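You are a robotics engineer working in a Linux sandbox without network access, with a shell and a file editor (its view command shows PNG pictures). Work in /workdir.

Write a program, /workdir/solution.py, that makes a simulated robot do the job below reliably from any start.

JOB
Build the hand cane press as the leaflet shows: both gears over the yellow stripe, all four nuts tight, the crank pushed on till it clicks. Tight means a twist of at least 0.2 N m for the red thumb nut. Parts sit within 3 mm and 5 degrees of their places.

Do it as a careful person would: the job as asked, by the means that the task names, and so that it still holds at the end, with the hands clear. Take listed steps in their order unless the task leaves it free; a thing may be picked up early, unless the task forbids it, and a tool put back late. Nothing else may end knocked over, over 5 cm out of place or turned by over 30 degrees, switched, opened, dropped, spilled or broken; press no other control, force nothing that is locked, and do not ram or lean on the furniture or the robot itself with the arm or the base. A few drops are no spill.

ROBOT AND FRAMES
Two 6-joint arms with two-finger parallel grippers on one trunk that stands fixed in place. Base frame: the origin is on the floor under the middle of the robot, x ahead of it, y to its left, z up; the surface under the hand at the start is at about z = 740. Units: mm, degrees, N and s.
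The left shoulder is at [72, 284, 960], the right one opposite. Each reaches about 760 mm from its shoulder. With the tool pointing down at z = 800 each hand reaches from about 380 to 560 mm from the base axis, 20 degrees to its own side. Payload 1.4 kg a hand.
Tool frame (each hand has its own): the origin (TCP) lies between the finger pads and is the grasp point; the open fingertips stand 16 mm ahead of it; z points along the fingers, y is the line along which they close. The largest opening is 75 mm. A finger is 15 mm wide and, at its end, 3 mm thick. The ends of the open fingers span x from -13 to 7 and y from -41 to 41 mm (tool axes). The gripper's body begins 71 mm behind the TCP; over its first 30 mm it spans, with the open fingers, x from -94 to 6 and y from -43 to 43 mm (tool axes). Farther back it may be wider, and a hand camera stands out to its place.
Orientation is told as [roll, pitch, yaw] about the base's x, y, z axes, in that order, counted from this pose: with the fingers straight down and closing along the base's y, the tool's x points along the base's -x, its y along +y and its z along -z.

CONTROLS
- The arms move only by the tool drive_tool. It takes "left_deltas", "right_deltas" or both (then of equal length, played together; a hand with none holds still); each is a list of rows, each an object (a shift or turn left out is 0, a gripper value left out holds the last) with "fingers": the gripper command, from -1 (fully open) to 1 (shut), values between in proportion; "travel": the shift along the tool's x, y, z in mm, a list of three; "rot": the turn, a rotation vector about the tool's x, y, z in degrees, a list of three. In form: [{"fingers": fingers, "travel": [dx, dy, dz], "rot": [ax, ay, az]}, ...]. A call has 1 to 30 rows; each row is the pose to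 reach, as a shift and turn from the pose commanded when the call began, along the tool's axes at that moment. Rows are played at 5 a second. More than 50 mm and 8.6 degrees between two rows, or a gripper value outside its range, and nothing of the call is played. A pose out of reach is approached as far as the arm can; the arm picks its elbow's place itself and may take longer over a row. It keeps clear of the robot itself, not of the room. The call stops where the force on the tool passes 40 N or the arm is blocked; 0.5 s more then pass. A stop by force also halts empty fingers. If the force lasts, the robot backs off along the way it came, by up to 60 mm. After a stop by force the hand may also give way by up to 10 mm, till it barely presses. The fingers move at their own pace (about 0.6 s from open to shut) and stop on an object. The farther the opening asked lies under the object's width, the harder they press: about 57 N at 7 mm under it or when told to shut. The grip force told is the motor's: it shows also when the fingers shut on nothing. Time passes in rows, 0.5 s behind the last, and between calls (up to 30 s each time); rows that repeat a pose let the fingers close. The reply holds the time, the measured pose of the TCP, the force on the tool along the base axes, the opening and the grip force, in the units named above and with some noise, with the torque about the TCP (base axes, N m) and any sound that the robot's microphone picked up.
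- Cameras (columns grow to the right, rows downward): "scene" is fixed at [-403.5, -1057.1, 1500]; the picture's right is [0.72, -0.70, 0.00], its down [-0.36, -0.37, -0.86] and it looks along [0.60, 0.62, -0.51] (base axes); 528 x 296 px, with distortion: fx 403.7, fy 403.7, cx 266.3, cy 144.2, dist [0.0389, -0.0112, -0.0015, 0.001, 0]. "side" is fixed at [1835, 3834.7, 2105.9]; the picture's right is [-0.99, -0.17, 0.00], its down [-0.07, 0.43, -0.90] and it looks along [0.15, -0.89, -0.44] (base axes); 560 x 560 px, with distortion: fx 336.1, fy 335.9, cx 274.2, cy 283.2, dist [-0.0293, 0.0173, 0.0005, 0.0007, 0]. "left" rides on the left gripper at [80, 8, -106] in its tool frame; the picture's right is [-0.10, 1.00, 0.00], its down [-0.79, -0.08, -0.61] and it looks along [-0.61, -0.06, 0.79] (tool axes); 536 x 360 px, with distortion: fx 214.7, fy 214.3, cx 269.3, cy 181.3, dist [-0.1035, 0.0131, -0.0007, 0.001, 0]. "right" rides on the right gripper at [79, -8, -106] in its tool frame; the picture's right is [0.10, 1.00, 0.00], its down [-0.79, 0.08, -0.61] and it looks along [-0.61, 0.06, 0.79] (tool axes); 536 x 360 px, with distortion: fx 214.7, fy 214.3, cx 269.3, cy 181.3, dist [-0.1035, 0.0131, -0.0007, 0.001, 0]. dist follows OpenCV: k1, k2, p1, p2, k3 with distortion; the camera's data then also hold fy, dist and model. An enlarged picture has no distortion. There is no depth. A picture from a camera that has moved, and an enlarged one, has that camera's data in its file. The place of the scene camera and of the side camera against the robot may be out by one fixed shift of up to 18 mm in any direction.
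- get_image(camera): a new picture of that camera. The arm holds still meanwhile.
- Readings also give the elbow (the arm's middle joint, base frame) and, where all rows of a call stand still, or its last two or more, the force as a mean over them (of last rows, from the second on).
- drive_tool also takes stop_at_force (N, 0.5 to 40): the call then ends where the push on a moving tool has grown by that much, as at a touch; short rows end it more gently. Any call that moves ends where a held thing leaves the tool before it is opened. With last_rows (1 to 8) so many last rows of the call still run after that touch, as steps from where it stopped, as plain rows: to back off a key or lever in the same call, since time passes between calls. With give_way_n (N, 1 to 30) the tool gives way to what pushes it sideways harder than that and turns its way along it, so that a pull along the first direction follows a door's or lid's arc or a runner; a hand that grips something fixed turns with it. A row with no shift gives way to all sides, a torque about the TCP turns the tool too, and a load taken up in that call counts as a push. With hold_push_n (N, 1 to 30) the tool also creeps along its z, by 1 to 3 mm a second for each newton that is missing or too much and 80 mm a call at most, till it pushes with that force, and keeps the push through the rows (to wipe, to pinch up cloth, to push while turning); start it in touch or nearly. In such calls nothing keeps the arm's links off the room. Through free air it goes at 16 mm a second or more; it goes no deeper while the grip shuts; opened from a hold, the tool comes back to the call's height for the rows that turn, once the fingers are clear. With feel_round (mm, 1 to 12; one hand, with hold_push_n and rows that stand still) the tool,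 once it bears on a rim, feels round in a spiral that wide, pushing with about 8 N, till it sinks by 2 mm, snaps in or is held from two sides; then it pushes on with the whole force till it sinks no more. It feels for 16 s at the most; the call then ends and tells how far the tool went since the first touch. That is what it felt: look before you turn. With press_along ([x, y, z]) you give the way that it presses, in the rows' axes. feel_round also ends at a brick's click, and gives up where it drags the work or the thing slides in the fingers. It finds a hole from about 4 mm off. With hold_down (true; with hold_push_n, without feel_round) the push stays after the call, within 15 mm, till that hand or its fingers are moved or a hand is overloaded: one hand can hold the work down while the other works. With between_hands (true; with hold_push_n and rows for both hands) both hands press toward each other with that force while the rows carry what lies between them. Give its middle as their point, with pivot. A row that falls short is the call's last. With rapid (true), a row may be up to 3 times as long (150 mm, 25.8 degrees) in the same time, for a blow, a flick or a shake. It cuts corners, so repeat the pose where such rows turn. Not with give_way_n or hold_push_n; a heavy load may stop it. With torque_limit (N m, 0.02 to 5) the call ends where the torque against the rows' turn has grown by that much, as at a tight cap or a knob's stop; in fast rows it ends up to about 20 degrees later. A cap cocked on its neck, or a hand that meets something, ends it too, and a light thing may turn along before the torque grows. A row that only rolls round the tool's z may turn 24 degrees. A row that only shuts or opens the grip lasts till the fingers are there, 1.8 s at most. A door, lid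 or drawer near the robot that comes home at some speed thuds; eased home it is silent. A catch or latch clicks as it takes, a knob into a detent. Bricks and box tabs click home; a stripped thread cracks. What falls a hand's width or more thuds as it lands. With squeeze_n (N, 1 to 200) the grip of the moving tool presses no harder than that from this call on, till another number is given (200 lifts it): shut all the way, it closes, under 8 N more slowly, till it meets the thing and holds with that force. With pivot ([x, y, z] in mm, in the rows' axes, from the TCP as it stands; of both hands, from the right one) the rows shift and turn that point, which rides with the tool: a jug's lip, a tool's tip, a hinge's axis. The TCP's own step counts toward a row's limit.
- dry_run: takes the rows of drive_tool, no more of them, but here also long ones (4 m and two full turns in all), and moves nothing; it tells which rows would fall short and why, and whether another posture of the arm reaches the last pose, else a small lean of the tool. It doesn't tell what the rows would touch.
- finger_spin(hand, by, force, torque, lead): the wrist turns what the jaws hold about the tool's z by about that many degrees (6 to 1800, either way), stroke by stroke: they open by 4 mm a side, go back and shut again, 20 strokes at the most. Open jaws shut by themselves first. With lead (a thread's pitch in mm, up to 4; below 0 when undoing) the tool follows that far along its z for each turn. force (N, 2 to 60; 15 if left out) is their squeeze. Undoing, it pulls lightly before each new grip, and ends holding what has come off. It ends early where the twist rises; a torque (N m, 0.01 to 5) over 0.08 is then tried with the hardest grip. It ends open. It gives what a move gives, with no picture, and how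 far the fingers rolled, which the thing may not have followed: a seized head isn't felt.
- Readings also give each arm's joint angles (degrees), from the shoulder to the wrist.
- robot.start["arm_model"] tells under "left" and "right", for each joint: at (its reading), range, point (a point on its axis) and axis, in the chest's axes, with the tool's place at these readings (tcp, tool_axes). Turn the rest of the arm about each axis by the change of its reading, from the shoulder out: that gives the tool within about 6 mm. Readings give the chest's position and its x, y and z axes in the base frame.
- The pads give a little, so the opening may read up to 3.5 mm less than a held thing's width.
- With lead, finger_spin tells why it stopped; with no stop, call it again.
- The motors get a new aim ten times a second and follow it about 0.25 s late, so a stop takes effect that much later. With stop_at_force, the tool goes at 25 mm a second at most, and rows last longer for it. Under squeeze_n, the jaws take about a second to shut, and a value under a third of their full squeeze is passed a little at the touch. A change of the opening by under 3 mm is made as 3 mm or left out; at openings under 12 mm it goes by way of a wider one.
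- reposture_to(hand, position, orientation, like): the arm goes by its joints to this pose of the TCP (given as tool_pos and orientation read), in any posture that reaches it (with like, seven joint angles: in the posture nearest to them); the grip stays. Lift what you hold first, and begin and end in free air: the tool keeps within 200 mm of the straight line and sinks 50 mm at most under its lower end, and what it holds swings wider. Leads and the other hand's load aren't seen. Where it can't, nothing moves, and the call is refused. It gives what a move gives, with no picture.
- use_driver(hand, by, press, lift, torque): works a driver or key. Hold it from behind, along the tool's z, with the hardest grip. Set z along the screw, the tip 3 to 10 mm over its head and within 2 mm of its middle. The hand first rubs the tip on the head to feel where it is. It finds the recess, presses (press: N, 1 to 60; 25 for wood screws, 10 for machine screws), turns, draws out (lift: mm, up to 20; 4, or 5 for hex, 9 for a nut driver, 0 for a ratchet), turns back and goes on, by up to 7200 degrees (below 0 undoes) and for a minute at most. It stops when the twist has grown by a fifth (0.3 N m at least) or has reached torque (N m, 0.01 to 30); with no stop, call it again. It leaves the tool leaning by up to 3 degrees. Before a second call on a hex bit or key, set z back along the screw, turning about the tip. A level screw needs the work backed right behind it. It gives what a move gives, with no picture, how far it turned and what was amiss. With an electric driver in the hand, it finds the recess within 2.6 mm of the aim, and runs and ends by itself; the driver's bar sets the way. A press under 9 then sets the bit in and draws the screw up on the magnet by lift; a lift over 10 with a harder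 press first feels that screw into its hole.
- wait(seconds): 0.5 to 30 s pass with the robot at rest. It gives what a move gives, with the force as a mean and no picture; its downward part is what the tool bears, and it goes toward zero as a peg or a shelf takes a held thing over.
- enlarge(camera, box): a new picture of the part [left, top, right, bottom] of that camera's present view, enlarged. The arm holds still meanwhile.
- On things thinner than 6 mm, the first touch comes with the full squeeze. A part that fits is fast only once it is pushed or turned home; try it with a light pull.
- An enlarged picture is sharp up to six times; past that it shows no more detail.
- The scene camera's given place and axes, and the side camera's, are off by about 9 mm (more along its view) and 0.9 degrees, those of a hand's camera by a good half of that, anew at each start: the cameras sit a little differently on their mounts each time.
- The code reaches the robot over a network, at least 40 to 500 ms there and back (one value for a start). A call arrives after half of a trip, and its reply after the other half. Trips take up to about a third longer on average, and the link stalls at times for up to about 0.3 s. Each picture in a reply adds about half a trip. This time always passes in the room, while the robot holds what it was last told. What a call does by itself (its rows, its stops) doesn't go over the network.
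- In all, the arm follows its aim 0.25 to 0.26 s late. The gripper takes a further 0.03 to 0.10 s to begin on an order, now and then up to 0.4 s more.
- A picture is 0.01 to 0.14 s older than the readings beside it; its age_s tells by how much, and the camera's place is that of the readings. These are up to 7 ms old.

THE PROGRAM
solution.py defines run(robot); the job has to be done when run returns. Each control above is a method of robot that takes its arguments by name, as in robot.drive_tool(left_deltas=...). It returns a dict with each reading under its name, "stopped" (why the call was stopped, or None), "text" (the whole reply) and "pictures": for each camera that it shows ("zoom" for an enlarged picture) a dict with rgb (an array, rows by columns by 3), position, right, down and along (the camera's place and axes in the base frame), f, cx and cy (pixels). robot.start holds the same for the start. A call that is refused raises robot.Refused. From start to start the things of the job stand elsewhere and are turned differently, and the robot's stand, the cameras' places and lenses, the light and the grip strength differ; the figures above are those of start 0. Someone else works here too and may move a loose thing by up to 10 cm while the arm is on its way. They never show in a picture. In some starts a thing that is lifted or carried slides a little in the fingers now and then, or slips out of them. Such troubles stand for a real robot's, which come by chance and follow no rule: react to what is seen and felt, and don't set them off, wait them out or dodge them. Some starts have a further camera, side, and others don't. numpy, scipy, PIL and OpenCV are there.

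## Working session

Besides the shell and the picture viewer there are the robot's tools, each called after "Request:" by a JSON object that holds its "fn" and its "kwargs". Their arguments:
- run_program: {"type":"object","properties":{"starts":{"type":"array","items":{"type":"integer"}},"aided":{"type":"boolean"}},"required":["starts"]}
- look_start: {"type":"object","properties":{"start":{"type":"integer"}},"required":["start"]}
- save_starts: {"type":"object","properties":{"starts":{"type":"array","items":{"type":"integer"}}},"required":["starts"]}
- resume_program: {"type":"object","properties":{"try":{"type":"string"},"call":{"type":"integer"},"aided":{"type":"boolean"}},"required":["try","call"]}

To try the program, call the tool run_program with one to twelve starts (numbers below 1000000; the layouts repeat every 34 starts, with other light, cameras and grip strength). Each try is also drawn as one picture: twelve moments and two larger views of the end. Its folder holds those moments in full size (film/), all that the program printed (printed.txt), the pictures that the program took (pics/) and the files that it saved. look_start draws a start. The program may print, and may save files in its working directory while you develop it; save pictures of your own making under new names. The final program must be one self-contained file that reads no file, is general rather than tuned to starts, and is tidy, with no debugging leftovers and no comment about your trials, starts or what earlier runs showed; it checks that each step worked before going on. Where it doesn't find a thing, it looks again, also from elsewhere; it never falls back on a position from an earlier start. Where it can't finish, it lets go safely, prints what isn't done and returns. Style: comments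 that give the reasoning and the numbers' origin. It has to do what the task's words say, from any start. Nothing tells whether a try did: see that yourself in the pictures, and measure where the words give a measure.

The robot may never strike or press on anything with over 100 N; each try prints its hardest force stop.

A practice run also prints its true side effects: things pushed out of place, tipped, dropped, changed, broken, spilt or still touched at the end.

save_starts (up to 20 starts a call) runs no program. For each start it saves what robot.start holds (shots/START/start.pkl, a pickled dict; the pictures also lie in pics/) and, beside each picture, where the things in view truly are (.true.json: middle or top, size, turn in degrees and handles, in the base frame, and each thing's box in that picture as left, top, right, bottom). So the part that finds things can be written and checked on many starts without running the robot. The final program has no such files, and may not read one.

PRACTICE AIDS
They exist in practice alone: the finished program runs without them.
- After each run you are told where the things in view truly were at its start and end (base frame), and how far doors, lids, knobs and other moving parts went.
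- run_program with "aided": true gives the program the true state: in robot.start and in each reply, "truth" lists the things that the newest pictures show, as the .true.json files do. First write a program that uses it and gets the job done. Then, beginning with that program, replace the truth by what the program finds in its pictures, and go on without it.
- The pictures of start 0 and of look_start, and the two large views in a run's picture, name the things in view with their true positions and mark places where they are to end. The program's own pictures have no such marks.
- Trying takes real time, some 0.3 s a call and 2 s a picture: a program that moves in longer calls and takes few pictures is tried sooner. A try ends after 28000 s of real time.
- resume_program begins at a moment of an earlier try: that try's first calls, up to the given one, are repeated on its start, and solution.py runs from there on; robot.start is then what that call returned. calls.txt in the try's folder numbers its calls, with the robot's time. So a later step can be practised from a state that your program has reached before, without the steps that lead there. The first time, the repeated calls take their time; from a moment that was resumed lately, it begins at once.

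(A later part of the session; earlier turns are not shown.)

View /workdir/view/m0.png

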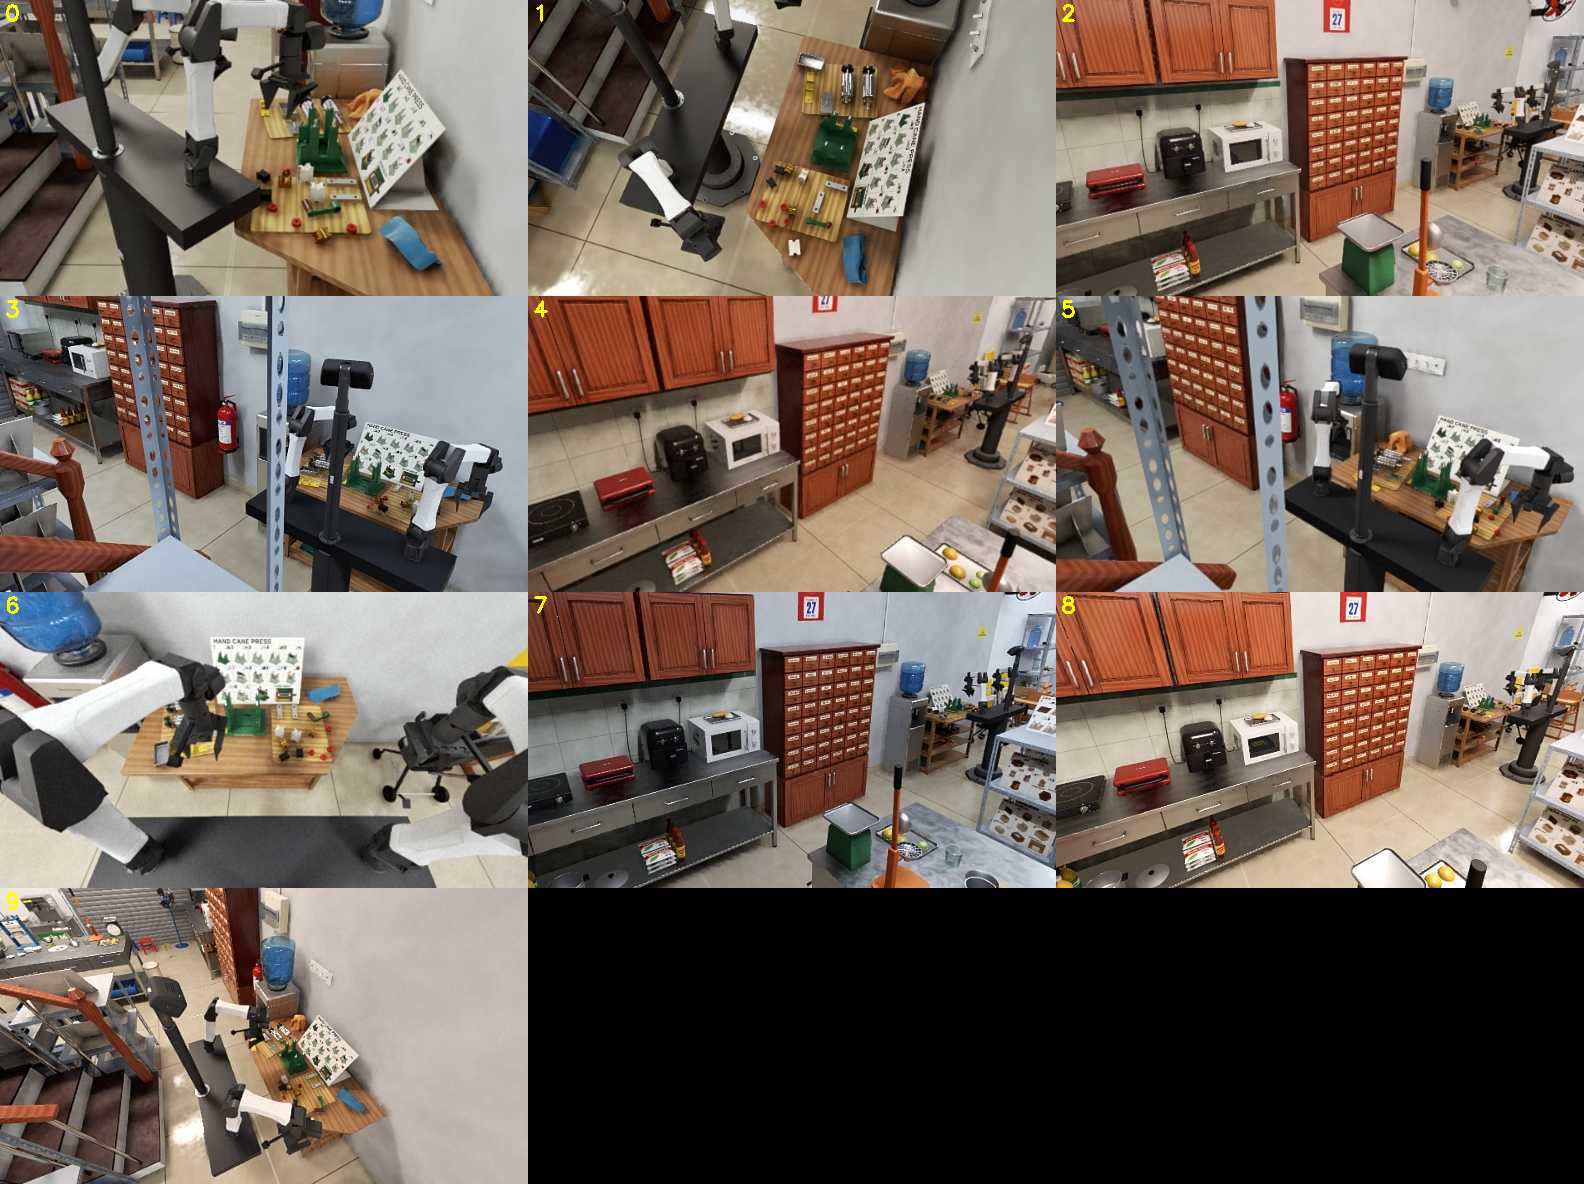

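Request:
{"fn": "save_starts", "kwargs": {"starts": [20,21,22,23,24,25,26,27,28,29,30,31,32,33]}}

```text
shots/20: start.pkl, pics/000_scene.true.json, pics/000_right.true.json, pics/000_left.true.json, pics/000_side.true.json
shots/21: start.pkl, pics/000_scene.true.json, pics/000_right.true.json, pics/000_left.true.json, pics/000_side.true.json
shots/22: start.pkl, pics/000_scene.true.json, pics/000_right.true.json, pics/000_left.true.json, pics/000_side.true.json
shots/23: start.pkl, pics/000_scene.true.json, pics/000_right.true.json, pics/000_left.true.json, pics/000_side.true.json
shots/24: start.pkl, pics/000_scene.true.json, pics/000_right.true.json, pics/000_left.true.json, pics/000_side.true.json
shots/25: start.pkl, pics/000_scene.true.json, pics/000_right.true.json, pics/000_left.true.json, pics/000_side.true.json
shots/26: start.pkl, pics/000_scene.true.json, pics/000_right.true.json, pics/000_left.true.json, pics/000_side.true.json
shots/27: start.pkl, pics/000_scene.true.json, pics/000_right.true.json, pics/000_left.true.json, pics/000_side.true.json
shots/28: start.pkl, pics/000_scene.true.json, pics/000_right.true.json, pics/000_left.true.json, pics/000_side.true.json
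shots/29: start.pkl, pics/000_scene.true.json, pics/000_right.true.json, pics/000_left.true.json, pics/000_side.true.json
shots/30: start.pkl, pics/000_scene.true.json, pics/000_right.true.json, pics/000_left.true.json, pics/000_side.true.json
shots/31: start.pkl, pics/000_scene.true.json, pics/000_right.true.json, pics/000_left.true.json, pics/000_side.true.json
shots/32: start.pkl, pics/000_scene.true.json, pics/000_right.true.json, pics/000_left.true.json, pics/000_side.true.json
shots/33: start.pkl, pics/000_scene.true.json, pics/000_right.true.json, pics/000_left.true.json, pics/000_side.true.json
```

```bash
cd /workdir; cat > tools/truth.py <<'E'
import json,glob,sys,pickle,os,numpy as np
def load(s):
    things={}
    for f in glob.glob(f'/workdir/shots/{s}/pics/*.true.json'):
        for t in json.load(open(f))['things']:
            things[(t['name'],tuple(t['centre']))]=t
    return [t for k,t in sorted(things.items())]
if __name__=='__main__':
  names=set()
  for s in range(34):
    T=load(s)
    d=pickle.load(open(f'shots/{s}/start.pkl','rb'))
    fr=[t for t in T if 'frame' in t['name']][0]
    names|={t['name'] for t in T}
    print(s,len(T),'frame',fr['centre'][:2],fr['yaw'],'|',' '.join(f"{t['name'].split()[0]}:t{t['tilt']}z{t['foot_top_z'][0]:.0f}" for t in T if (t['tilt']!=0 or t['foot_top_z'][0]<745) and 'frame' not in t['name'] and not ('roller' in t['name'] and t['tilt']==90 and t['foot_top_z'][0]==753)))
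  print(names)
E
python3 tools/truth.py
```

```text
0 16 frame [532.0, -334.0] -135.0 | brass:t20z740 red:t90z735
1 16 frame [613.0, 40.0] -90.0 | white:t90z740
2 16 frame [613.0, 90.0] -90.0 | juice:t8z740 red:t42z734
3 16 frame [598.0, 139.0] -89.0 | feed:t12z740 red:t45z737
4 16 frame [613.0, 40.0] -90.0 | brass:t26z740
5 16 frame [606.0, 38.0] -91.0 | black:t16z740 feed:t9z740 red:t90z735
6 16 frame [612.0, 88.0] -90.0 | 
7 16 frame [551.0, 29.0] -89.0 | feed:t0z740
8 16 frame [613.0, 40.0] -90.0 | feed:t19z740
9 16 frame [613.0, 40.0] -90.0 | feed:t8z740 red:t36z735 white:t16z740 white:t90z740
10 16 frame [540.0, 84.0] -87.0 | brass:t21z740 white:t16z740
11 16 frame [497.0, 181.0] -89.0 | 
12 16 frame [563.0, -10.0] -90.0 | brass:t56z740
13 16 frame [563.0, 40.0] -90.0 | feed:t13z740
14 16 frame [613.0, -10.0] -90.0 | white:t16z740
15 16 frame [663.0, -10.0] -90.0 | black:t16z740 feed:t7z740
16 16 frame [563.0, 90.0] -90.0 | 
17 16 frame [613.0, -13.0] -89.0 | brass:t20z740 feed:t11z740 juice:t5z740
18 16 frame [613.0, 40.0] -90.0 | white:t16z740
19 16 frame [613.0, 40.0] -90.0 | 
20 16 frame [554.0, 137.0] -89.0 | brass:t15z740 feed:t11z740 red:t39z734
21 16 frame [513.0, 190.0] -90.0 | feed:t10z740 red:t42z737 white:t90z740
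22 16 frame [584.0, 77.0] -89.0 | red:t90z740 red:t35z734 white:t16z740
23 16 frame [573.0, 30.0] -87.0 | red:t15z737
24 16 frame [563.0, 90.0] -90.0 | 
25 16 frame [581.0, 132.0] -90.0 | black:t16z740 white:t90z740
26 16 frame [565.0, 33.0] -88.0 | 
27 16 frame [529.0, 132.0] -94.0 | juice:t0z740
28 16 frame [563.0, 190.0] -90.0 | black:t90z740
29 16 frame [568.0, 132.0] -93.0 | brass:t12z740
30 16 frame [613.0, 90.0] -90.0 | black:t90z740 feed:t18z740
31 16 frame [625.0, -17.0] -90.0 | 
32 16 frame [613.0, 40.0] -90.0 | juice:t5z740
33 16 frame [559.0, 86.0] -88.0 | juice:t8z740
{'long-shafted roller', 'short-shafted roller', 'juice pan', 'brass bearing block', 'feed plate', 'red thumb nut', 'pulp strainer', 'white spacer block', 'black top block', 'clamp bridge', 'hand press frame'}
```

```bash
cd /workdir; cat > solution.py <<'E'
import numpy as np, cv2, pickle
from scipy.spatial.transform import Rotation as Rot
R0=np.diag([-1.,1,-1])
def ori2R(o): return Rot.from_euler('xyz',o,degrees=True).as_matrix()@R0
def R2ori(R): return Rot.from_matrix(R@R0).as_euler('xyz',degrees=True)
def run(robot):
    print([a for a in dir(robot)])
    def save(r,n):
        for c,p in r['pictures'].items():
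            cv2.imwrite(f'{n}_{c}.png',p['rgb'][:,:,::-1])
    r=robot.enlarge(camera='scene',box=[310,95,410,225]); save(r,'leaf'); print(r['text']); print({k:(v if k!='rgb' else v.shape) for k,v in r['pictures']['zoom'].items()})
    r=robot.reposture_to(hand='right',position=[450,-100,1050],orientation=[0,-70,0]); print(r['text'])
    r=robot.get_image(camera='right'); save(r,'a'); print(r['text']); print(r.keys())
    r=robot.reposture_to(hand='right',position=[620,40,1050],orientation=[0,-30,0]); print(r['text'])
    r=robot.get_image(camera='right'); save(r,'b')
    for i,b in enumerate([[0,0,268,180],[268,0,536,180],[134,0,402,180],[134,90,402,270]]):
        r=robot.enlarge(camera='right',box=b); save(r,f'b{i}'); print({k:(v if k!='rgb' else v.shape) for k,v in r['pictures']['zoom'].items()})
    r=robot.drive_tool(right_deltas=[{'travel':[0,0,-10]}]); print(r['text'], r['pictures'].keys())
    print(robot.dry_run(right_deltas=[{'travel':[0,0,-500]}]))
E
```

```text
(no output)
```

Request:
{"fn": "run_program", "kwargs": {"starts": [1], "aided": true}}

```text
start 1: the program crashed; ended at 2 s after 4 calls; force stops 0; side effects: none; picture: runs/004_start1/film.png
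truly, at the start (base frame, mm): short-shafted roller middle [599.0, 307.0, 780.0], turned -110.0 degrees; hand press frame middle [613.0, 40.0, 831.0], turned -90.0 degrees; long-shafted roller middle [690.0, 313.0, 780.0], turned -113.0 degrees; juice pan middle [420.0, 380.0, 761.0], turned 0.0 degrees; pulp strainer middle [536.0, 214.0, 758.0], turned -78.0 degrees; feed plate middle [447.0, 267.0, 760.0], turned -78.0 degrees; brass bearing block middle [467.0, -116.0, 762.0], turned 163.0 degrees; white spacer block middle [530.0, -131.0, 775.0], turned -8.0 degrees; black top block middle [431.0, -130.0, 761.0], turned -90.0 degrees; clamp bridge middle [664.0, -130.0, 755.0], turned -90.0 degrees; brass bearing block middle [525.0, -271.0, 762.0], turned 9.0 degrees; white spacer block middle [570.0, -401.0, 753.0], turned 157.0 degrees; black top block middle [415.0, -189.0, 761.0], turned 50.0 degrees; clamp bridge middle [613.0, -211.0, 755.0], turned -4.0 degrees; red thumb nut middle [407.0, -278.0, 756.0], turned -156.0 degrees; red thumb nut middle [489.0, -267.0, 756.0], turned -90.0 degrees
truly, at the end (base frame, mm): short-shafted roller middle [599.0, 307.0, 780.0], turned -110.0 degrees; hand press frame middle [613.0, 40.0, 831.0], turned -90.0 degrees; long-shafted roller middle [690.0, 313.0, 780.0], turned -113.0 degrees; juice pan middle [420.0, 380.0, 761.0], turned 0.0 degrees; pulp strainer middle [536.0, 214.0, 758.0], turned -78.0 degrees; feed plate middle [447.0, 267.0, 760.0], turned -78.0 degrees; brass bearing block middle [467.0, -116.0, 762.0], turned 163.0 degrees; white spacer block middle [530.0, -131.0, 775.0], turned -8.0 degrees; black top block middle [431.0, -130.0, 761.0], turned -90.0 degrees; clamp bridge middle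 [664.0, -130.0, 755.0], turned -90.0 degrees; brass bearing block middle [525.0, -271.0, 762.0], turned 9.0 degrees; white spacer block middle [570.0, -401.0, 753.0], turned 157.0 degrees; black top block middle [415.0, -189.0, 761.0], turned 50.0 degrees; clamp bridge middle [613.0, -211.0, 755.0], turned -4.0 degrees; red thumb nut middle [407.0, -278.0, 756.0], turned -156.0 degrees; red thumb nut middle [489.0, -267.0, 756.0], turned -90.0 degrees
['Refused', '__class__', '__delattr__', '__dict__', '__dir__', '__doc__', '__eq__', '__firstlineno__', '__format__', '__ge__', '__getattr__', '__getattribute__', '__getstate__', '__gt__', '__hash__', '__init__', '__init_subclass__', '__le__', '__lt__', '__module__', '__ne__', '__new__', '__reduce__', '__reduce_ex__', '__repr__', '__setattr__', '__sizeof__', '__static_attributes__', '__str__', '__subclasshook__', '__weakref__', '_answer', '_n', 'start']
2.28 times; it has an f, cx and cy of its own
{'position': array([ 607. , -567.9, 2294.5]), 'right': array([0.9583, 0.2857, 0.    ]), 'down': array([ 0.2677, -0.8979, -0.3496]), 'along': array([-0.0999,  0.335 , -0.9369]), 'f': 921.2, 'cx': 51.2, 'cy': 111.9, 'age_s': 0.116, 'rgb': (296, 528, 3)}
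time: 1.8
left_tool_pos: [267.5, 455.6, 1025.9]
left_orientation: [0.8, -0.1, 0.3]
left_contact_force: [0.5, 0.2, 0.3]
left_ft_torque: [-0.02, 0.0, 0.02]
left_opening: 74.9
left_finger_force: 0.1
left_joint angles: [-31.4, 5.5, 0.0, 88.4, 85.6, 90.6, -31.1]
left_elbow: [98.9, 323.8, 1223.2]
right_tool_pos: [451.4, -98.2, 1046.7]
right_orientation: [-1.5, -69.3, 2.3]
right_contact_force: [5.3, 2.2, 2.3]
right_ft_torque: [-0.14, 0.11, 0.11]
right_opening: 74.9
right_finger_force: 0.0
right_joint angles: [38.6, -2.9, 0.0, 116.9, 1.6, 125.2, 14.9]
right_elbow: [65.0, -295.9, 1224.0]
chest position: [0.0, 0.1, 959.9]
chest axes: [[1.0, 0.0001, 0.0], [-0.0001, 1.0, 0.0], [0.0, 0.0, 1.0]]
taken
dict_keys(['stopped', 'text', 'taken', 'truth', 'pictures'])
Traceback (most recent call last):
  File "solution.py", line 14, in run
    r=robot.reposture_to(hand='right',position=[620,40,1050],orientation=[0,-30,0]); print(r['text'])
Refused: it found no way there; nothing moved
```

```bash
cd /workdir; ls -R runs/004_start1; cat runs/004_start1/calls.txt
```

```text
runs/004_start1:
a_right.png
calls.txt
film
film.png
leaf_zoom.png
pics
printed.txt
solution.py

runs/004_start1/film:
00_0s.png
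01_0s.png
02_0s.png
03_0s.png
04_0s.png
05_0s.png
06_2s.png
07_2s.png
08_2s.png
09_2s.png
10_2s.png
11_2s.png

runs/004_start1/pics:
000_left.json
000_left.png
000_right.json
000_right.png
000_scene.json
000_scene.png
000_side.json
000_side.png
001_zoom.json
001_zoom.png
003_right.json
003_right.png
1 0.1 s enlarge
2 1.8 s reposture_to
3 1.9 s get_image
```

View /workdir/runs/004_start1/film.png

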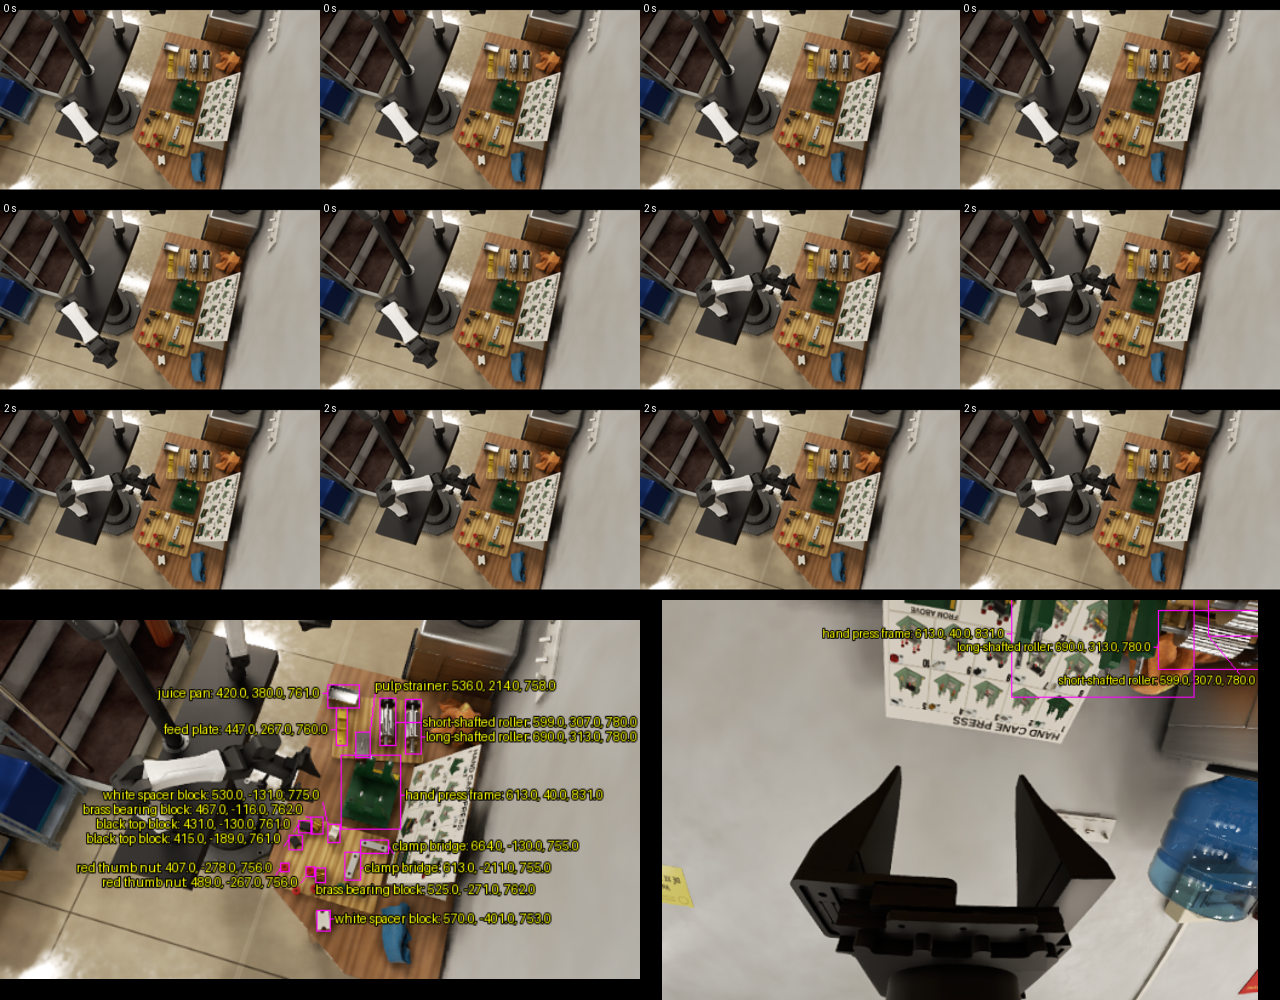

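```bash
cd /workdir; cat > tools/kin.py <<'E'
import numpy as np, pickle
from scipy.spatial.transform import Rotation as Rot
from scipy.optimize import least_squares
R0=np.diag([-1.,1,-1])
def ori2R(o): return Rot.from_euler('xyz',o,degrees=True).as_matrix()@R0
def R2ori(R): return Rot.from_matrix(R@R0).as_euler('xyz',degrees=True)
class Kin:
    def __init__(s,start,hand):
        m=start['arm_model'][hand]; s.idx=[0,1,3,4,5,6]
        s.at=np.array(m['at'])[s.idx]; s.rng=np.array(m['range'])[s.idx]
        s.pt=np.array(m['point'])[s.idx]+start['chest position']; s.ax=np.array(m['axis'])[s.idx]
        s.ax/=np.linalg.norm(s.ax,axis=1)[:,None]
        s.tcp=np.array(m['tcp'])+start['chest position']; s.R=np.array(m['tool_axes']).T
    def fk(s,q):
        R=np.eye(3);t=np.zeros(3); P=[];A=[]
        Rs=Rot.from_rotvec(s.ax*np.radians(q-s.at)[:,None]).as_matrix()
        for i in range(6):
            P.append(R@s.pt[i]+t);A.append(R@s.ax[i])
            t=R@(s.pt[i]-Rs[i]@s.pt[i])+t; R=R@Rs[i]
        return R@s.tcp+t,R@s.R,np.array(P),np.array(A)
    def ik(s,p,R,q0=None):
        def f(q):
            pp,RR,_,_=s.fk(q); return np.r_[pp-p,200*Rot.from_matrix(RR@R.T).as_rotvec()]
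        best=None
        for q in ([q0] if q0 is not None else [[0,30,70,60,90,0],[0,30,70,60,90,90],[0,30,70,60,90,-90]]):
            r=least_squares(f,np.array(q,float),bounds=(s.rng[:,0],s.rng[:,1]))
            if best is None or r.cost<best.cost: best=r
        return best.x,np.linalg.norm(best.fun)
E
cat > /tmp/a.py <<'E'
import sys; sys.path.insert(0,'/workdir/tools')
from kin import *
np.set_printoptions(precision=1,suppress=True,linewidth=200)
d=pickle.load(open('/workdir/shots/1/start.pkl','rb'))
for h in('left','right'):
    K=Kin(d,h); p,R,P,A=K.fk(np.array([0,0,90,0,90,0.])); print(p,R2ori(R)); print(P,A)
K=Kin(d,'right')
print(K.fk(np.array([38.6,-2.9,116.9,1.6,125.2,14.9]))[:1],R2ori(K.fk(np.array([38.6,-2.9,116.9,1.6,125.2,14.9]))[1]))
# max radial reach, tool down, as function of z and yaw rel
for z in(760,800,850,900,950,1000,1050,1100):
    out=[]
    for yaw in (0,45,90,110):
      ok=[r for r in range(100,800,10) if K.ik(np.array([60+r,-300,z]),ori2R([0,0,yaw]),[0,30,70,60,90,yaw])[1]<0.5]
      out.append((min(ok),max(ok)) if ok else None)
    print(z,out)
E
python3 /tmp/a.py
```

```text
[ 565.4  300.  1239.9] [-149.2  -90.   149.2]
[[  60.   300.   919. ]
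 [  80.   299.9  959.9]
 [  80.   300.  1223.9]
 [ 325.   300.  1283.9]
 [ 399.   300.  1323.4]
 [ 434.3  300.  1283.9]] [[ 0.  0. -1.]
 [ 0.  1.  0.]
 [ 0.  1.  0.]
 [ 0.  1.  0.]
 [-0.  0.  1.]
 [-1. -0. -0.]]
[ 565.3 -300.1 1239.8] [ 178.8  -90.  -178.8]
[[  60.  -300.   919. ]
 [  80.  -299.9  959.9]
 [  80.  -299.9 1223.9]
 [ 325.  -300.  1283.9]
 [ 399.  -300.  1323.3]
 [ 434.3 -300.  1283.8]] [[ 0.  0.  1.]
 [ 0.  1.  0.]
 [ 0.  1.  0.]
 [ 0.  1.  0.]
 [ 0. -0. -1.]
 [ 1.  0.  0.]]
(array([ 451.3,  -98.4, 1046.8]),) [ -1.4 -69.3   2.1]
760 [(100, 490), (100, 500), None, None]
800 [(100, 480), (100, 490), None, None]
850 [(100, 470), (100, 480), None, None]
900 [(100, 450), (100, 460), None, None]
950 [(100, 410), (100, 430), None, None]
1000 [(100, 350), (100, 360), None, None]
1050 [None, None, None, None]
1100 [None, None, None, None]
```

```bash
cd /workdir; cat > solution.py <<'E'
import numpy as np, cv2, pickle, time
from scipy.spatial.transform import Rotation as Rot
R0=np.diag([-1.,1,-1])
def ori2R(o): return Rot.from_euler('xyz',o,degrees=True).as_matrix()@R0
def R2ori(R): return Rot.from_matrix(R@R0).as_euler('xyz',degrees=True)
def run(robot):
    def save(r,n):
        for c,p in r['pictures'].items():
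            cv2.imwrite(f'{n}_{c}.png',p['rgb'][:,:,::-1])
    r=robot.reposture_to(hand='right',position=[600,-40,1030],orientation=[0,-35,15]); print(r['right_tool_pos'],r['right_orientation'])
    r=robot.get_image(camera='right'); save(r,'b')
    t=time.time()
    for j in range(3):
      for i in range(3):
        r=robot.enlarge(camera='right',box=[130+i*100,j*65,130+i*100+110,j*65+74])
    print(time.time()-t, r['text'],{k:(v if k!='rgb' else v.shape) for k,v in r['pictures']['zoom'].items()})
    r=robot.drive_tool(right_deltas=[{'travel':[0,0,-10]}]); print(r['text'], r['pictures'].keys(),r.keys())
    print(robot.dry_run(right_deltas=[{'travel':[0,0,500]}]))
E
python3 - <<'E'
import sys; sys.path.insert(0,'/workdir/tools')
from kin import *
d=pickle.load(open('/workdir/shots/1/start.pkl','rb'))
K=Kin(d,'right')
print(K.ik(np.array([600,-40,1030]),ori2R([0,-35,15])))
print(K.ik(np.array([560,-60,1030]),ori2R([0,-35,15])))
print(K.ik(np.array([600,-40,1030]),ori2R([0,-45,15])))
E
```

```text
(array([26.8777952 , 58.39869489, 13.75225252, 67.01154058, 96.70259507,
        9.23476623]), np.float64(28.778685383506083))
(array([26.91079336, 55.97250211, 13.75207787, 74.7670594 , 96.7874287 ,
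        9.70789121]), np.float64(4.939879148226301))
(array([27.50348548, 58.4837206 , 13.75214345, 62.96389436, 98.79250611,
        8.8522665 ]), np.float64(2.200338002663247))
```

```bash
cd /workdir; sed -i 's/position=\[600,-40,1030\],orientation=\[0,-35,15\]/position=[560,-40,1020],orientation=[0,-40,15]/' solution.py
```

```text
(no output)
```

Request:
{"fn": "run_program", "kwargs": {"starts": [1]}}

```text
start 1: the program ran to its end; ended at 4 s after 13 calls; force stops 0; side effects: none; picture: runs/005_start1/film.png
truly, at the start (base frame, mm): short-shafted roller middle [599.0, 307.0, 780.0], turned -110.0 degrees; hand press frame middle [613.0, 40.0, 831.0], turned -90.0 degrees; long-shafted roller middle [690.0, 313.0, 780.0], turned -113.0 degrees; juice pan middle [420.0, 380.0, 761.0], turned 0.0 degrees; pulp strainer middle [536.0, 214.0, 758.0], turned -78.0 degrees; feed plate middle [447.0, 267.0, 760.0], turned -78.0 degrees; brass bearing block middle [467.0, -116.0, 762.0], turned 163.0 degrees; white spacer block middle [530.0, -131.0, 775.0], turned -8.0 degrees; black top block middle [431.0, -130.0, 761.0], turned -90.0 degrees; clamp bridge middle [664.0, -130.0, 755.0], turned -90.0 degrees; brass bearing block middle [525.0, -271.0, 762.0], turned 9.0 degrees; white spacer block middle [570.0, -401.0, 753.0], turned 157.0 degrees; black top block middle [415.0, -189.0, 761.0], turned 50.0 degrees; clamp bridge middle [613.0, -211.0, 755.0], turned -4.0 degrees; red thumb nut middle [407.0, -278.0, 756.0], turned -156.0 degrees; red thumb nut middle [489.0, -267.0, 756.0], turned -90.0 degrees
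truly, at the end (base frame, mm): short-shafted roller middle [599.0, 307.0, 780.0], turned -110.0 degrees; hand press frame middle [613.0, 40.0, 831.0], turned -90.0 degrees; long-shafted roller middle [690.0, 313.0, 780.0], turned -113.0 degrees; juice pan middle [420.0, 380.0, 761.0], turned 0.0 degrees; pulp strainer middle [536.0, 214.0, 758.0], turned -78.0 degrees; feed plate middle [447.0, 267.0, 760.0], turned -78.0 degrees; brass bearing block middle [467.0, -116.0, 762.0], turned 163.0 degrees; white spacer block middle [530.0, -131.0, 775.0], turned -8.0 degrees; black top block middle [431.0, -130.0, 761.0], turned -90.0 degrees; clamp bridge middle [664.0, -130.0, 755.0], turned -90.0 degrees; brass bearing block middle [525.0, -271.0, 762.0], turned 9.0 degrees; white spacer block middle [570.0, -401.0, 753.0], turned 157.0 degrees; black top block middle [415.0, -189.0, 761.0], turned 50.0 degrees; clamp bridge middle [613.0, -211.0, 755.0], turned -4.0 degrees; red thumb nut middle [407.0, -278.0, 756.0], turned -156.0 degrees; red thumb nut middle [489.0, -267.0, 756.0], turned -90.0 degrees
[555.5, -35.0, 1024.8] [0.3, -40.1, 16.1]
3.735461473464966 4.37 times; it has an f, cx and cy of its own {'position': array([ 435.3,  -81.4, 1053.3]), 'right': array([-0.3439,  0.9371, -0.0597]), 'down': array([0.177 , 0.127 , 0.9759]), 'along': array([ 0.9222,  0.325 , -0.2096]), 'f': 938.6, 'cx': -267.5, 'cy': 246.0, 'age_s': 0.048, 'rgb': (357, 536, 3)}
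time: 3.8
left_tool_pos: [267.3, 455.8, 1025.9]
left_orientation: [0.8, -0.1, 0.4]
left_contact_force: [0.3, -0.6, -0.3]
left_ft_torque: [-0.02, 0.01, 0.05]
left_opening: 74.9
left_finger_force: 0.1
left_joint angles: [-31.5, 5.5, 0.0, 88.4, 85.6, 90.6, -31.1]
left_elbow: [98.9, 323.8, 1223.2]
right_tool_pos: [556.4, -38.3, 1021.8]
right_orientation: [0.1, -39.7, 15.8]
right_contact_force: [8.7, 4.8, 3.7]
right_ft_torque: [-0.01, -0.06, 0.08]
right_opening: 74.9
right_finger_force: 0.0
right_joint angles: [29.5, 45.6, 0.0, 37.1, 58.4, 98.7, 10.7]
right_elbow: [241.9, -197.0, 1145.0]
right joints allow a turn about the tool's z of: [110.0, -130.0]
chest position: [0.0, 0.0, 959.9]
chest axes: [[1.0, 0.0, 0.0], [0.0, 1.0, 0.0], [0.0, 0.0, 1.0]] dict_keys([]) dict_keys(['stopped', 'text', 'time', 'left_tool_pos', 'left_orientation', 'left_contact_force', 'left_ft_torque', 'left_opening', 'left_finger_force', 'left_joint angles', 'left_elbow', 'right_tool_pos', 'right_orientation', 'right_contact_force', 'right_ft_torque', 'right_opening', 'right_finger_force', 'right_joint angles', 'right_elbow', "right joints allow a turn about the tool's z of", 'chest position', 'chest axes', 'pictures'])
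{'stopped': None, 'text': "right hand would fall short: row 1 (row 1: the arm can't take that pose from this posture; short by 420.0 mm and 0.0 degrees; no clear posture reaches the last pose from here)", 'right hand would fall short': "row 1 (row 1: the arm can't take that pose from this posture; short by 420.0 mm and 0.0 degrees; no clear posture reaches the last pose from here)", 'pictures': {}}
```

View /workdir/runs/005_start1/b_right.png

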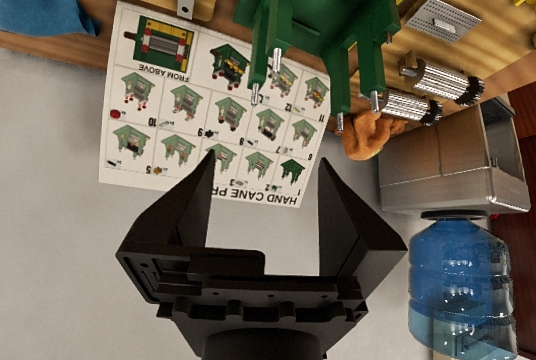

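```bash
cd /workdir/runs/005_start1/pics; python3 - <<'E'
import cv2,numpy as np,glob
fs=sorted(glob.glob('*_zoom.png')); ims=[cv2.imread(f) for f in fs]; print([i.shape for i in ims])
ims=[cv2.resize(i,(536,360)) for i in ims]
m=np.vstack([np.hstack(ims[j*3:j*3+3]) for j in range(3)])
cv2.imwrite('/workdir/view/a.png',m[::-1,::-1])
E
```

```text
[(357, 536, 3), (357, 536, 3), (357, 536, 3), (357, 536, 3), (357, 536, 3), (357, 536, 3), (357, 536, 3), (357, 536, 3), (357, 536, 3)]
```

View /workdir/view/a.png

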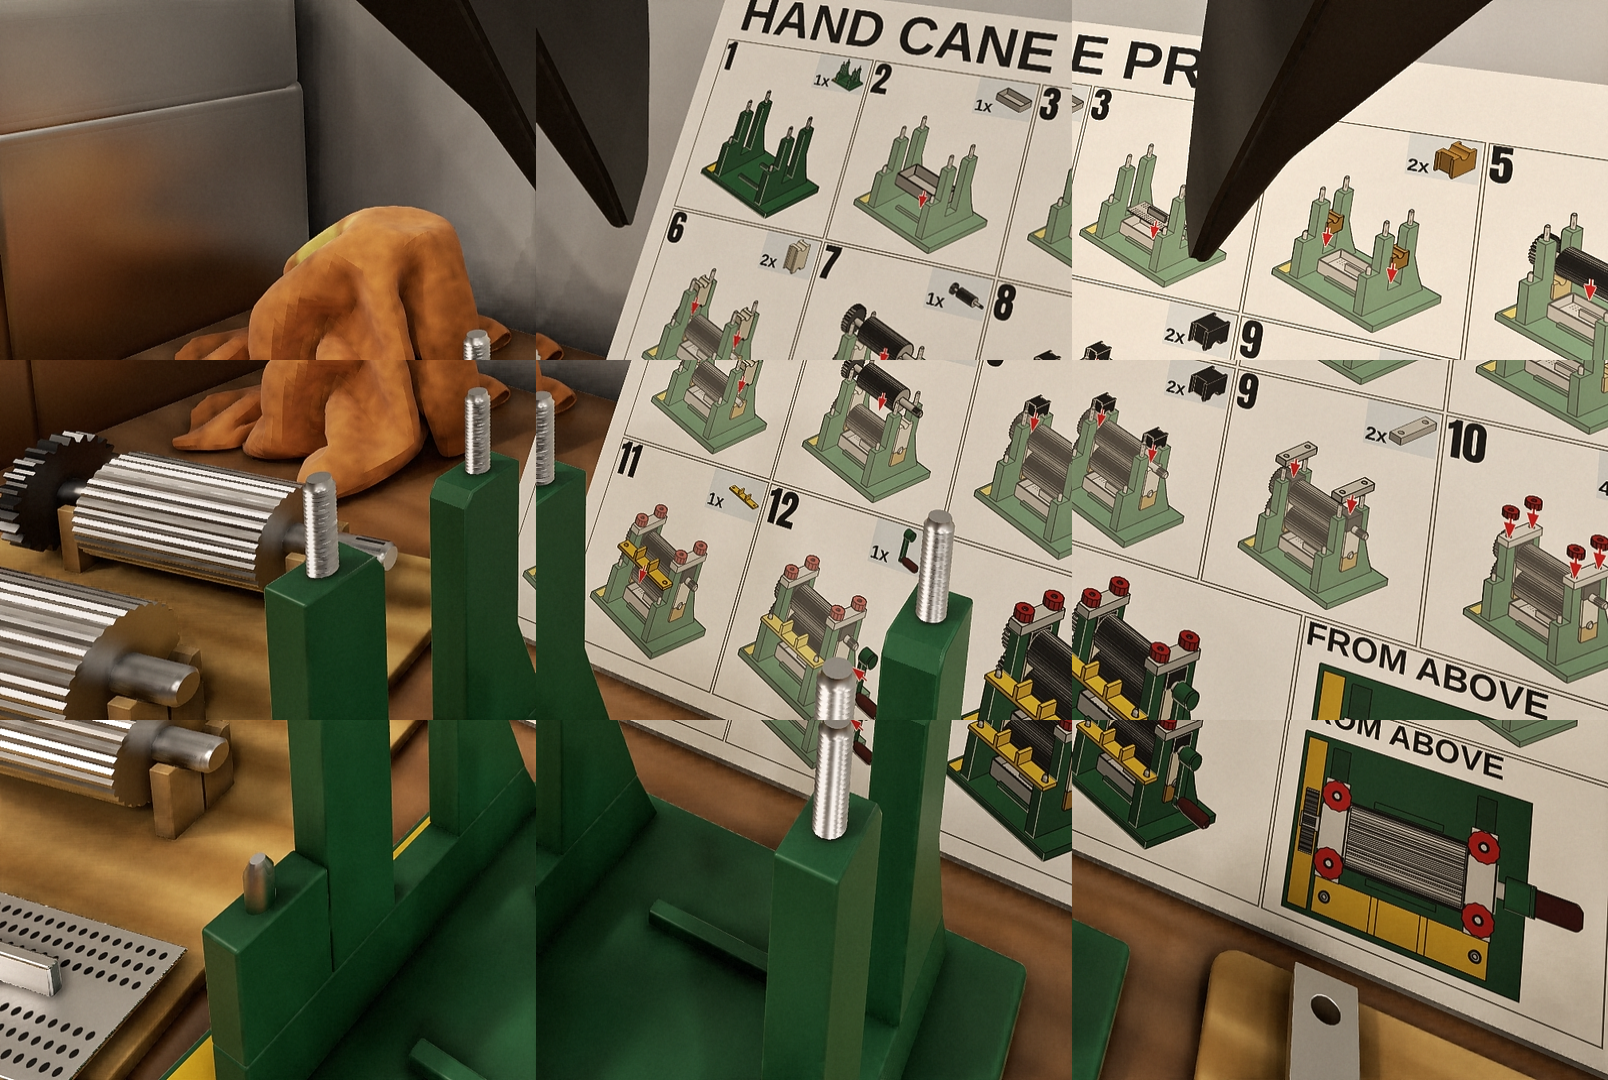

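```bash
cd /workdir; which gcc g++ cc; python3 -c "import numba" ; pip list 2>/dev/null | head -40; cat > solution.py <<'E'
import numpy as np, cv2, pickle, time
from scipy.spatial.transform import Rotation as Rot
R0=np.diag([-1.,1,-1])
def ori2R(o): return Rot.from_euler('xyz',o,degrees=True).as_matrix()@R0
def R2ori(R): return Rot.from_matrix(R@R0).as_euler('xyz',degrees=True)
def run(robot):
    def go(h,p,o):
        try:
            r=robot.reposture_to(hand=h,position=p,orientation=o); print(h,p,o,r[h+'_tool_pos'],r[h+'_orientation'],r['time'])
        except robot.Refused as e: print(h,p,o,e)
    def mosaic(h,name,x0,y0,nx,ny,w=90,hh=60):
        r=robot.get_image(camera=h); cv2.imwrite(name+'_w.png',r['pictures'][h]['rgb'][:,:,::-1])
        rows=[]
        for j in range(ny):
            row=[]
            for i in range(nx):
                r=robot.enlarge(camera=h,box=[x0+i*w,y0+j*hh,x0+i*w+w,y0+j*hh+hh]); row.append(cv2.resize(r['pictures']['zoom']['rgb'],(536,357)))
            rows.append(np.hstack(row))
        cv2.imwrite(name+'.png',np.vstack(rows)[::-1,::-1,::-1])
    go('right',[560,-40,1030],[0,-40,15])
    go('right',[650,-110,960],[0,-50,15])
    mosaic('right','leafR',130,0,4,3)
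    go('right',[450,-250,1000],[0,-20,0])
    go('right',[420,-200,930],[0,15,0])
    mosaic('right','partsR',90,0,3,2,120,80)
    go('right',[560,-280,900],[0,0,0])
    go('right',[520,-280,900],[0,-10,0])
    mosaic('right','partsR2',90,0,3,2,120,80)
    go('left',[500,320,930],[0,-10,0])
    mosaic('left','partsL',90,0,3,2,120,80)
    go('left',[620,320,900],[0,-25,0])
    mosaic('left','partsL2',90,0,3,2,120,80)
E
```

```text
which: no gcc in (/usr/local/sbin:/usr/local/bin:/usr/sbin:/usr/bin:/sbin:/bin)
which: no g++ in (/usr/local/sbin:/usr/local/bin:/usr/sbin:/usr/bin:/sbin:/bin)
which: no cc in (/usr/local/sbin:/usr/local/bin:/usr/sbin:/usr/bin:/sbin:/bin)
Traceback (most recent call last):
  File "<string>", line 1, in <module>
    import numba
ModuleNotFoundError: No module named 'numba'
```

Request:
{"fn": "run_program", "kwargs": {"starts": [1]}}

```text
start 1: the program ran to its end; ended at 14 s after 49 calls; force stops 0; side effects: none; picture: runs/006_start1/film.png
truly, at the start (base frame, mm): short-shafted roller middle [599.0, 307.0, 780.0], turned -110.0 degrees; hand press frame middle [613.0, 40.0, 831.0], turned -90.0 degrees; long-shafted roller middle [690.0, 313.0, 780.0], turned -113.0 degrees; juice pan middle [420.0, 380.0, 761.0], turned 0.0 degrees; pulp strainer middle [536.0, 214.0, 758.0], turned -78.0 degrees; feed plate middle [447.0, 267.0, 760.0], turned -78.0 degrees; brass bearing block middle [467.0, -116.0, 762.0], turned 163.0 degrees; white spacer block middle [530.0, -131.0, 775.0], turned -8.0 degrees; black top block middle [431.0, -130.0, 761.0], turned -90.0 degrees; clamp bridge middle [664.0, -130.0, 755.0], turned -90.0 degrees; brass bearing block middle [525.0, -271.0, 762.0], turned 9.0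 degrees; white spacer block middle [570.0, -401.0, 753.0], turned 157.0 degrees; black top block middle [415.0, -189.0, 761.0], turned 50.0 degrees; clamp bridge middle [613.0, -211.0, 755.0], turned -4.0 degrees; red thumb nut middle [407.0, -278.0, 756.0], turned -156.0 degrees; red thumb nut middle [489.0, -267.0, 756.0], turned -90.0 degrees
truly, at the end (base frame, mm): short-shafted roller middle [599.0, 307.0, 780.0], turned -110.0 degrees; hand press frame middle [613.0, 40.0, 831.0], turned -90.0 degrees; long-shafted roller middle [690.0, 313.0, 780.0], turned -113.0 degrees; juice pan middle [420.0, 380.0, 761.0], turned 0.0 degrees; pulp strainer middle [536.0, 214.0, 758.0], turned -78.0 degrees; feed plate middle [447.0, 267.0, 760.0], turned -78.0 degrees; brass bearing block middle [467.0, -116.0, 762.0], turned 163.0 degrees; white spacer block middle [530.0, -131.0, 775.0], turned -8.0 degrees; black top block middle [431.0, -130.0, 761.0], turned -90.0 degrees; clamp bridge middle [664.0, -130.0, 755.0], turned -90.0 degrees; brass bearing block middle [525.0, -271.0, 762.0], turned 9.0 degrees; white spacer block middle [570.0, -401.0, 753.0], turned 157.0 degrees; black top block middle [415.0, -189.0, 761.0], turned 50.0 degrees; clamp bridge middle [613.0, -211.0, 755.0], turned -4.0 degrees; red thumb nut middle [407.0, -278.0, 756.0], turned -156.0 degrees; red thumb nut middle [489.0, -267.0, 756.0], turned -90.0 degrees
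right [560, -40, 1030] [0, -40, 15] [555.9, -36.0, 1034.8] [0.5, -40.2, 15.7] 1.6
right [650, -110, 960] [0, -50, 15] [650.5, -111.1, 951.9] [0.2, -49.0, 14.3] 2.6
right [450, -250, 1000] [0, -20, 0] [452.9, -251.0, 1001.8] [-0.5, -20.7, 0.8] 5.8
right [420, -200, 930] [0, 15, 0] it found no way there; nothing moved
right [560, -280, 900] [0, 0, 0] it found no way there; nothing moved
right [520, -280, 900] [0, -10, 0] [518.9, -279.6, 896.9] [-0.6, -10.0, -0.3] 8.3
left [500, 320, 930] [0, -10, 0] [497.9, 319.1, 932.2] [0.8, -9.7, -0.8] 10.6
left [620, 320, 900] [0, -25, 0] [614.0, 321.7, 899.8] [0.6, -23.5, -0.5] 12.8
```

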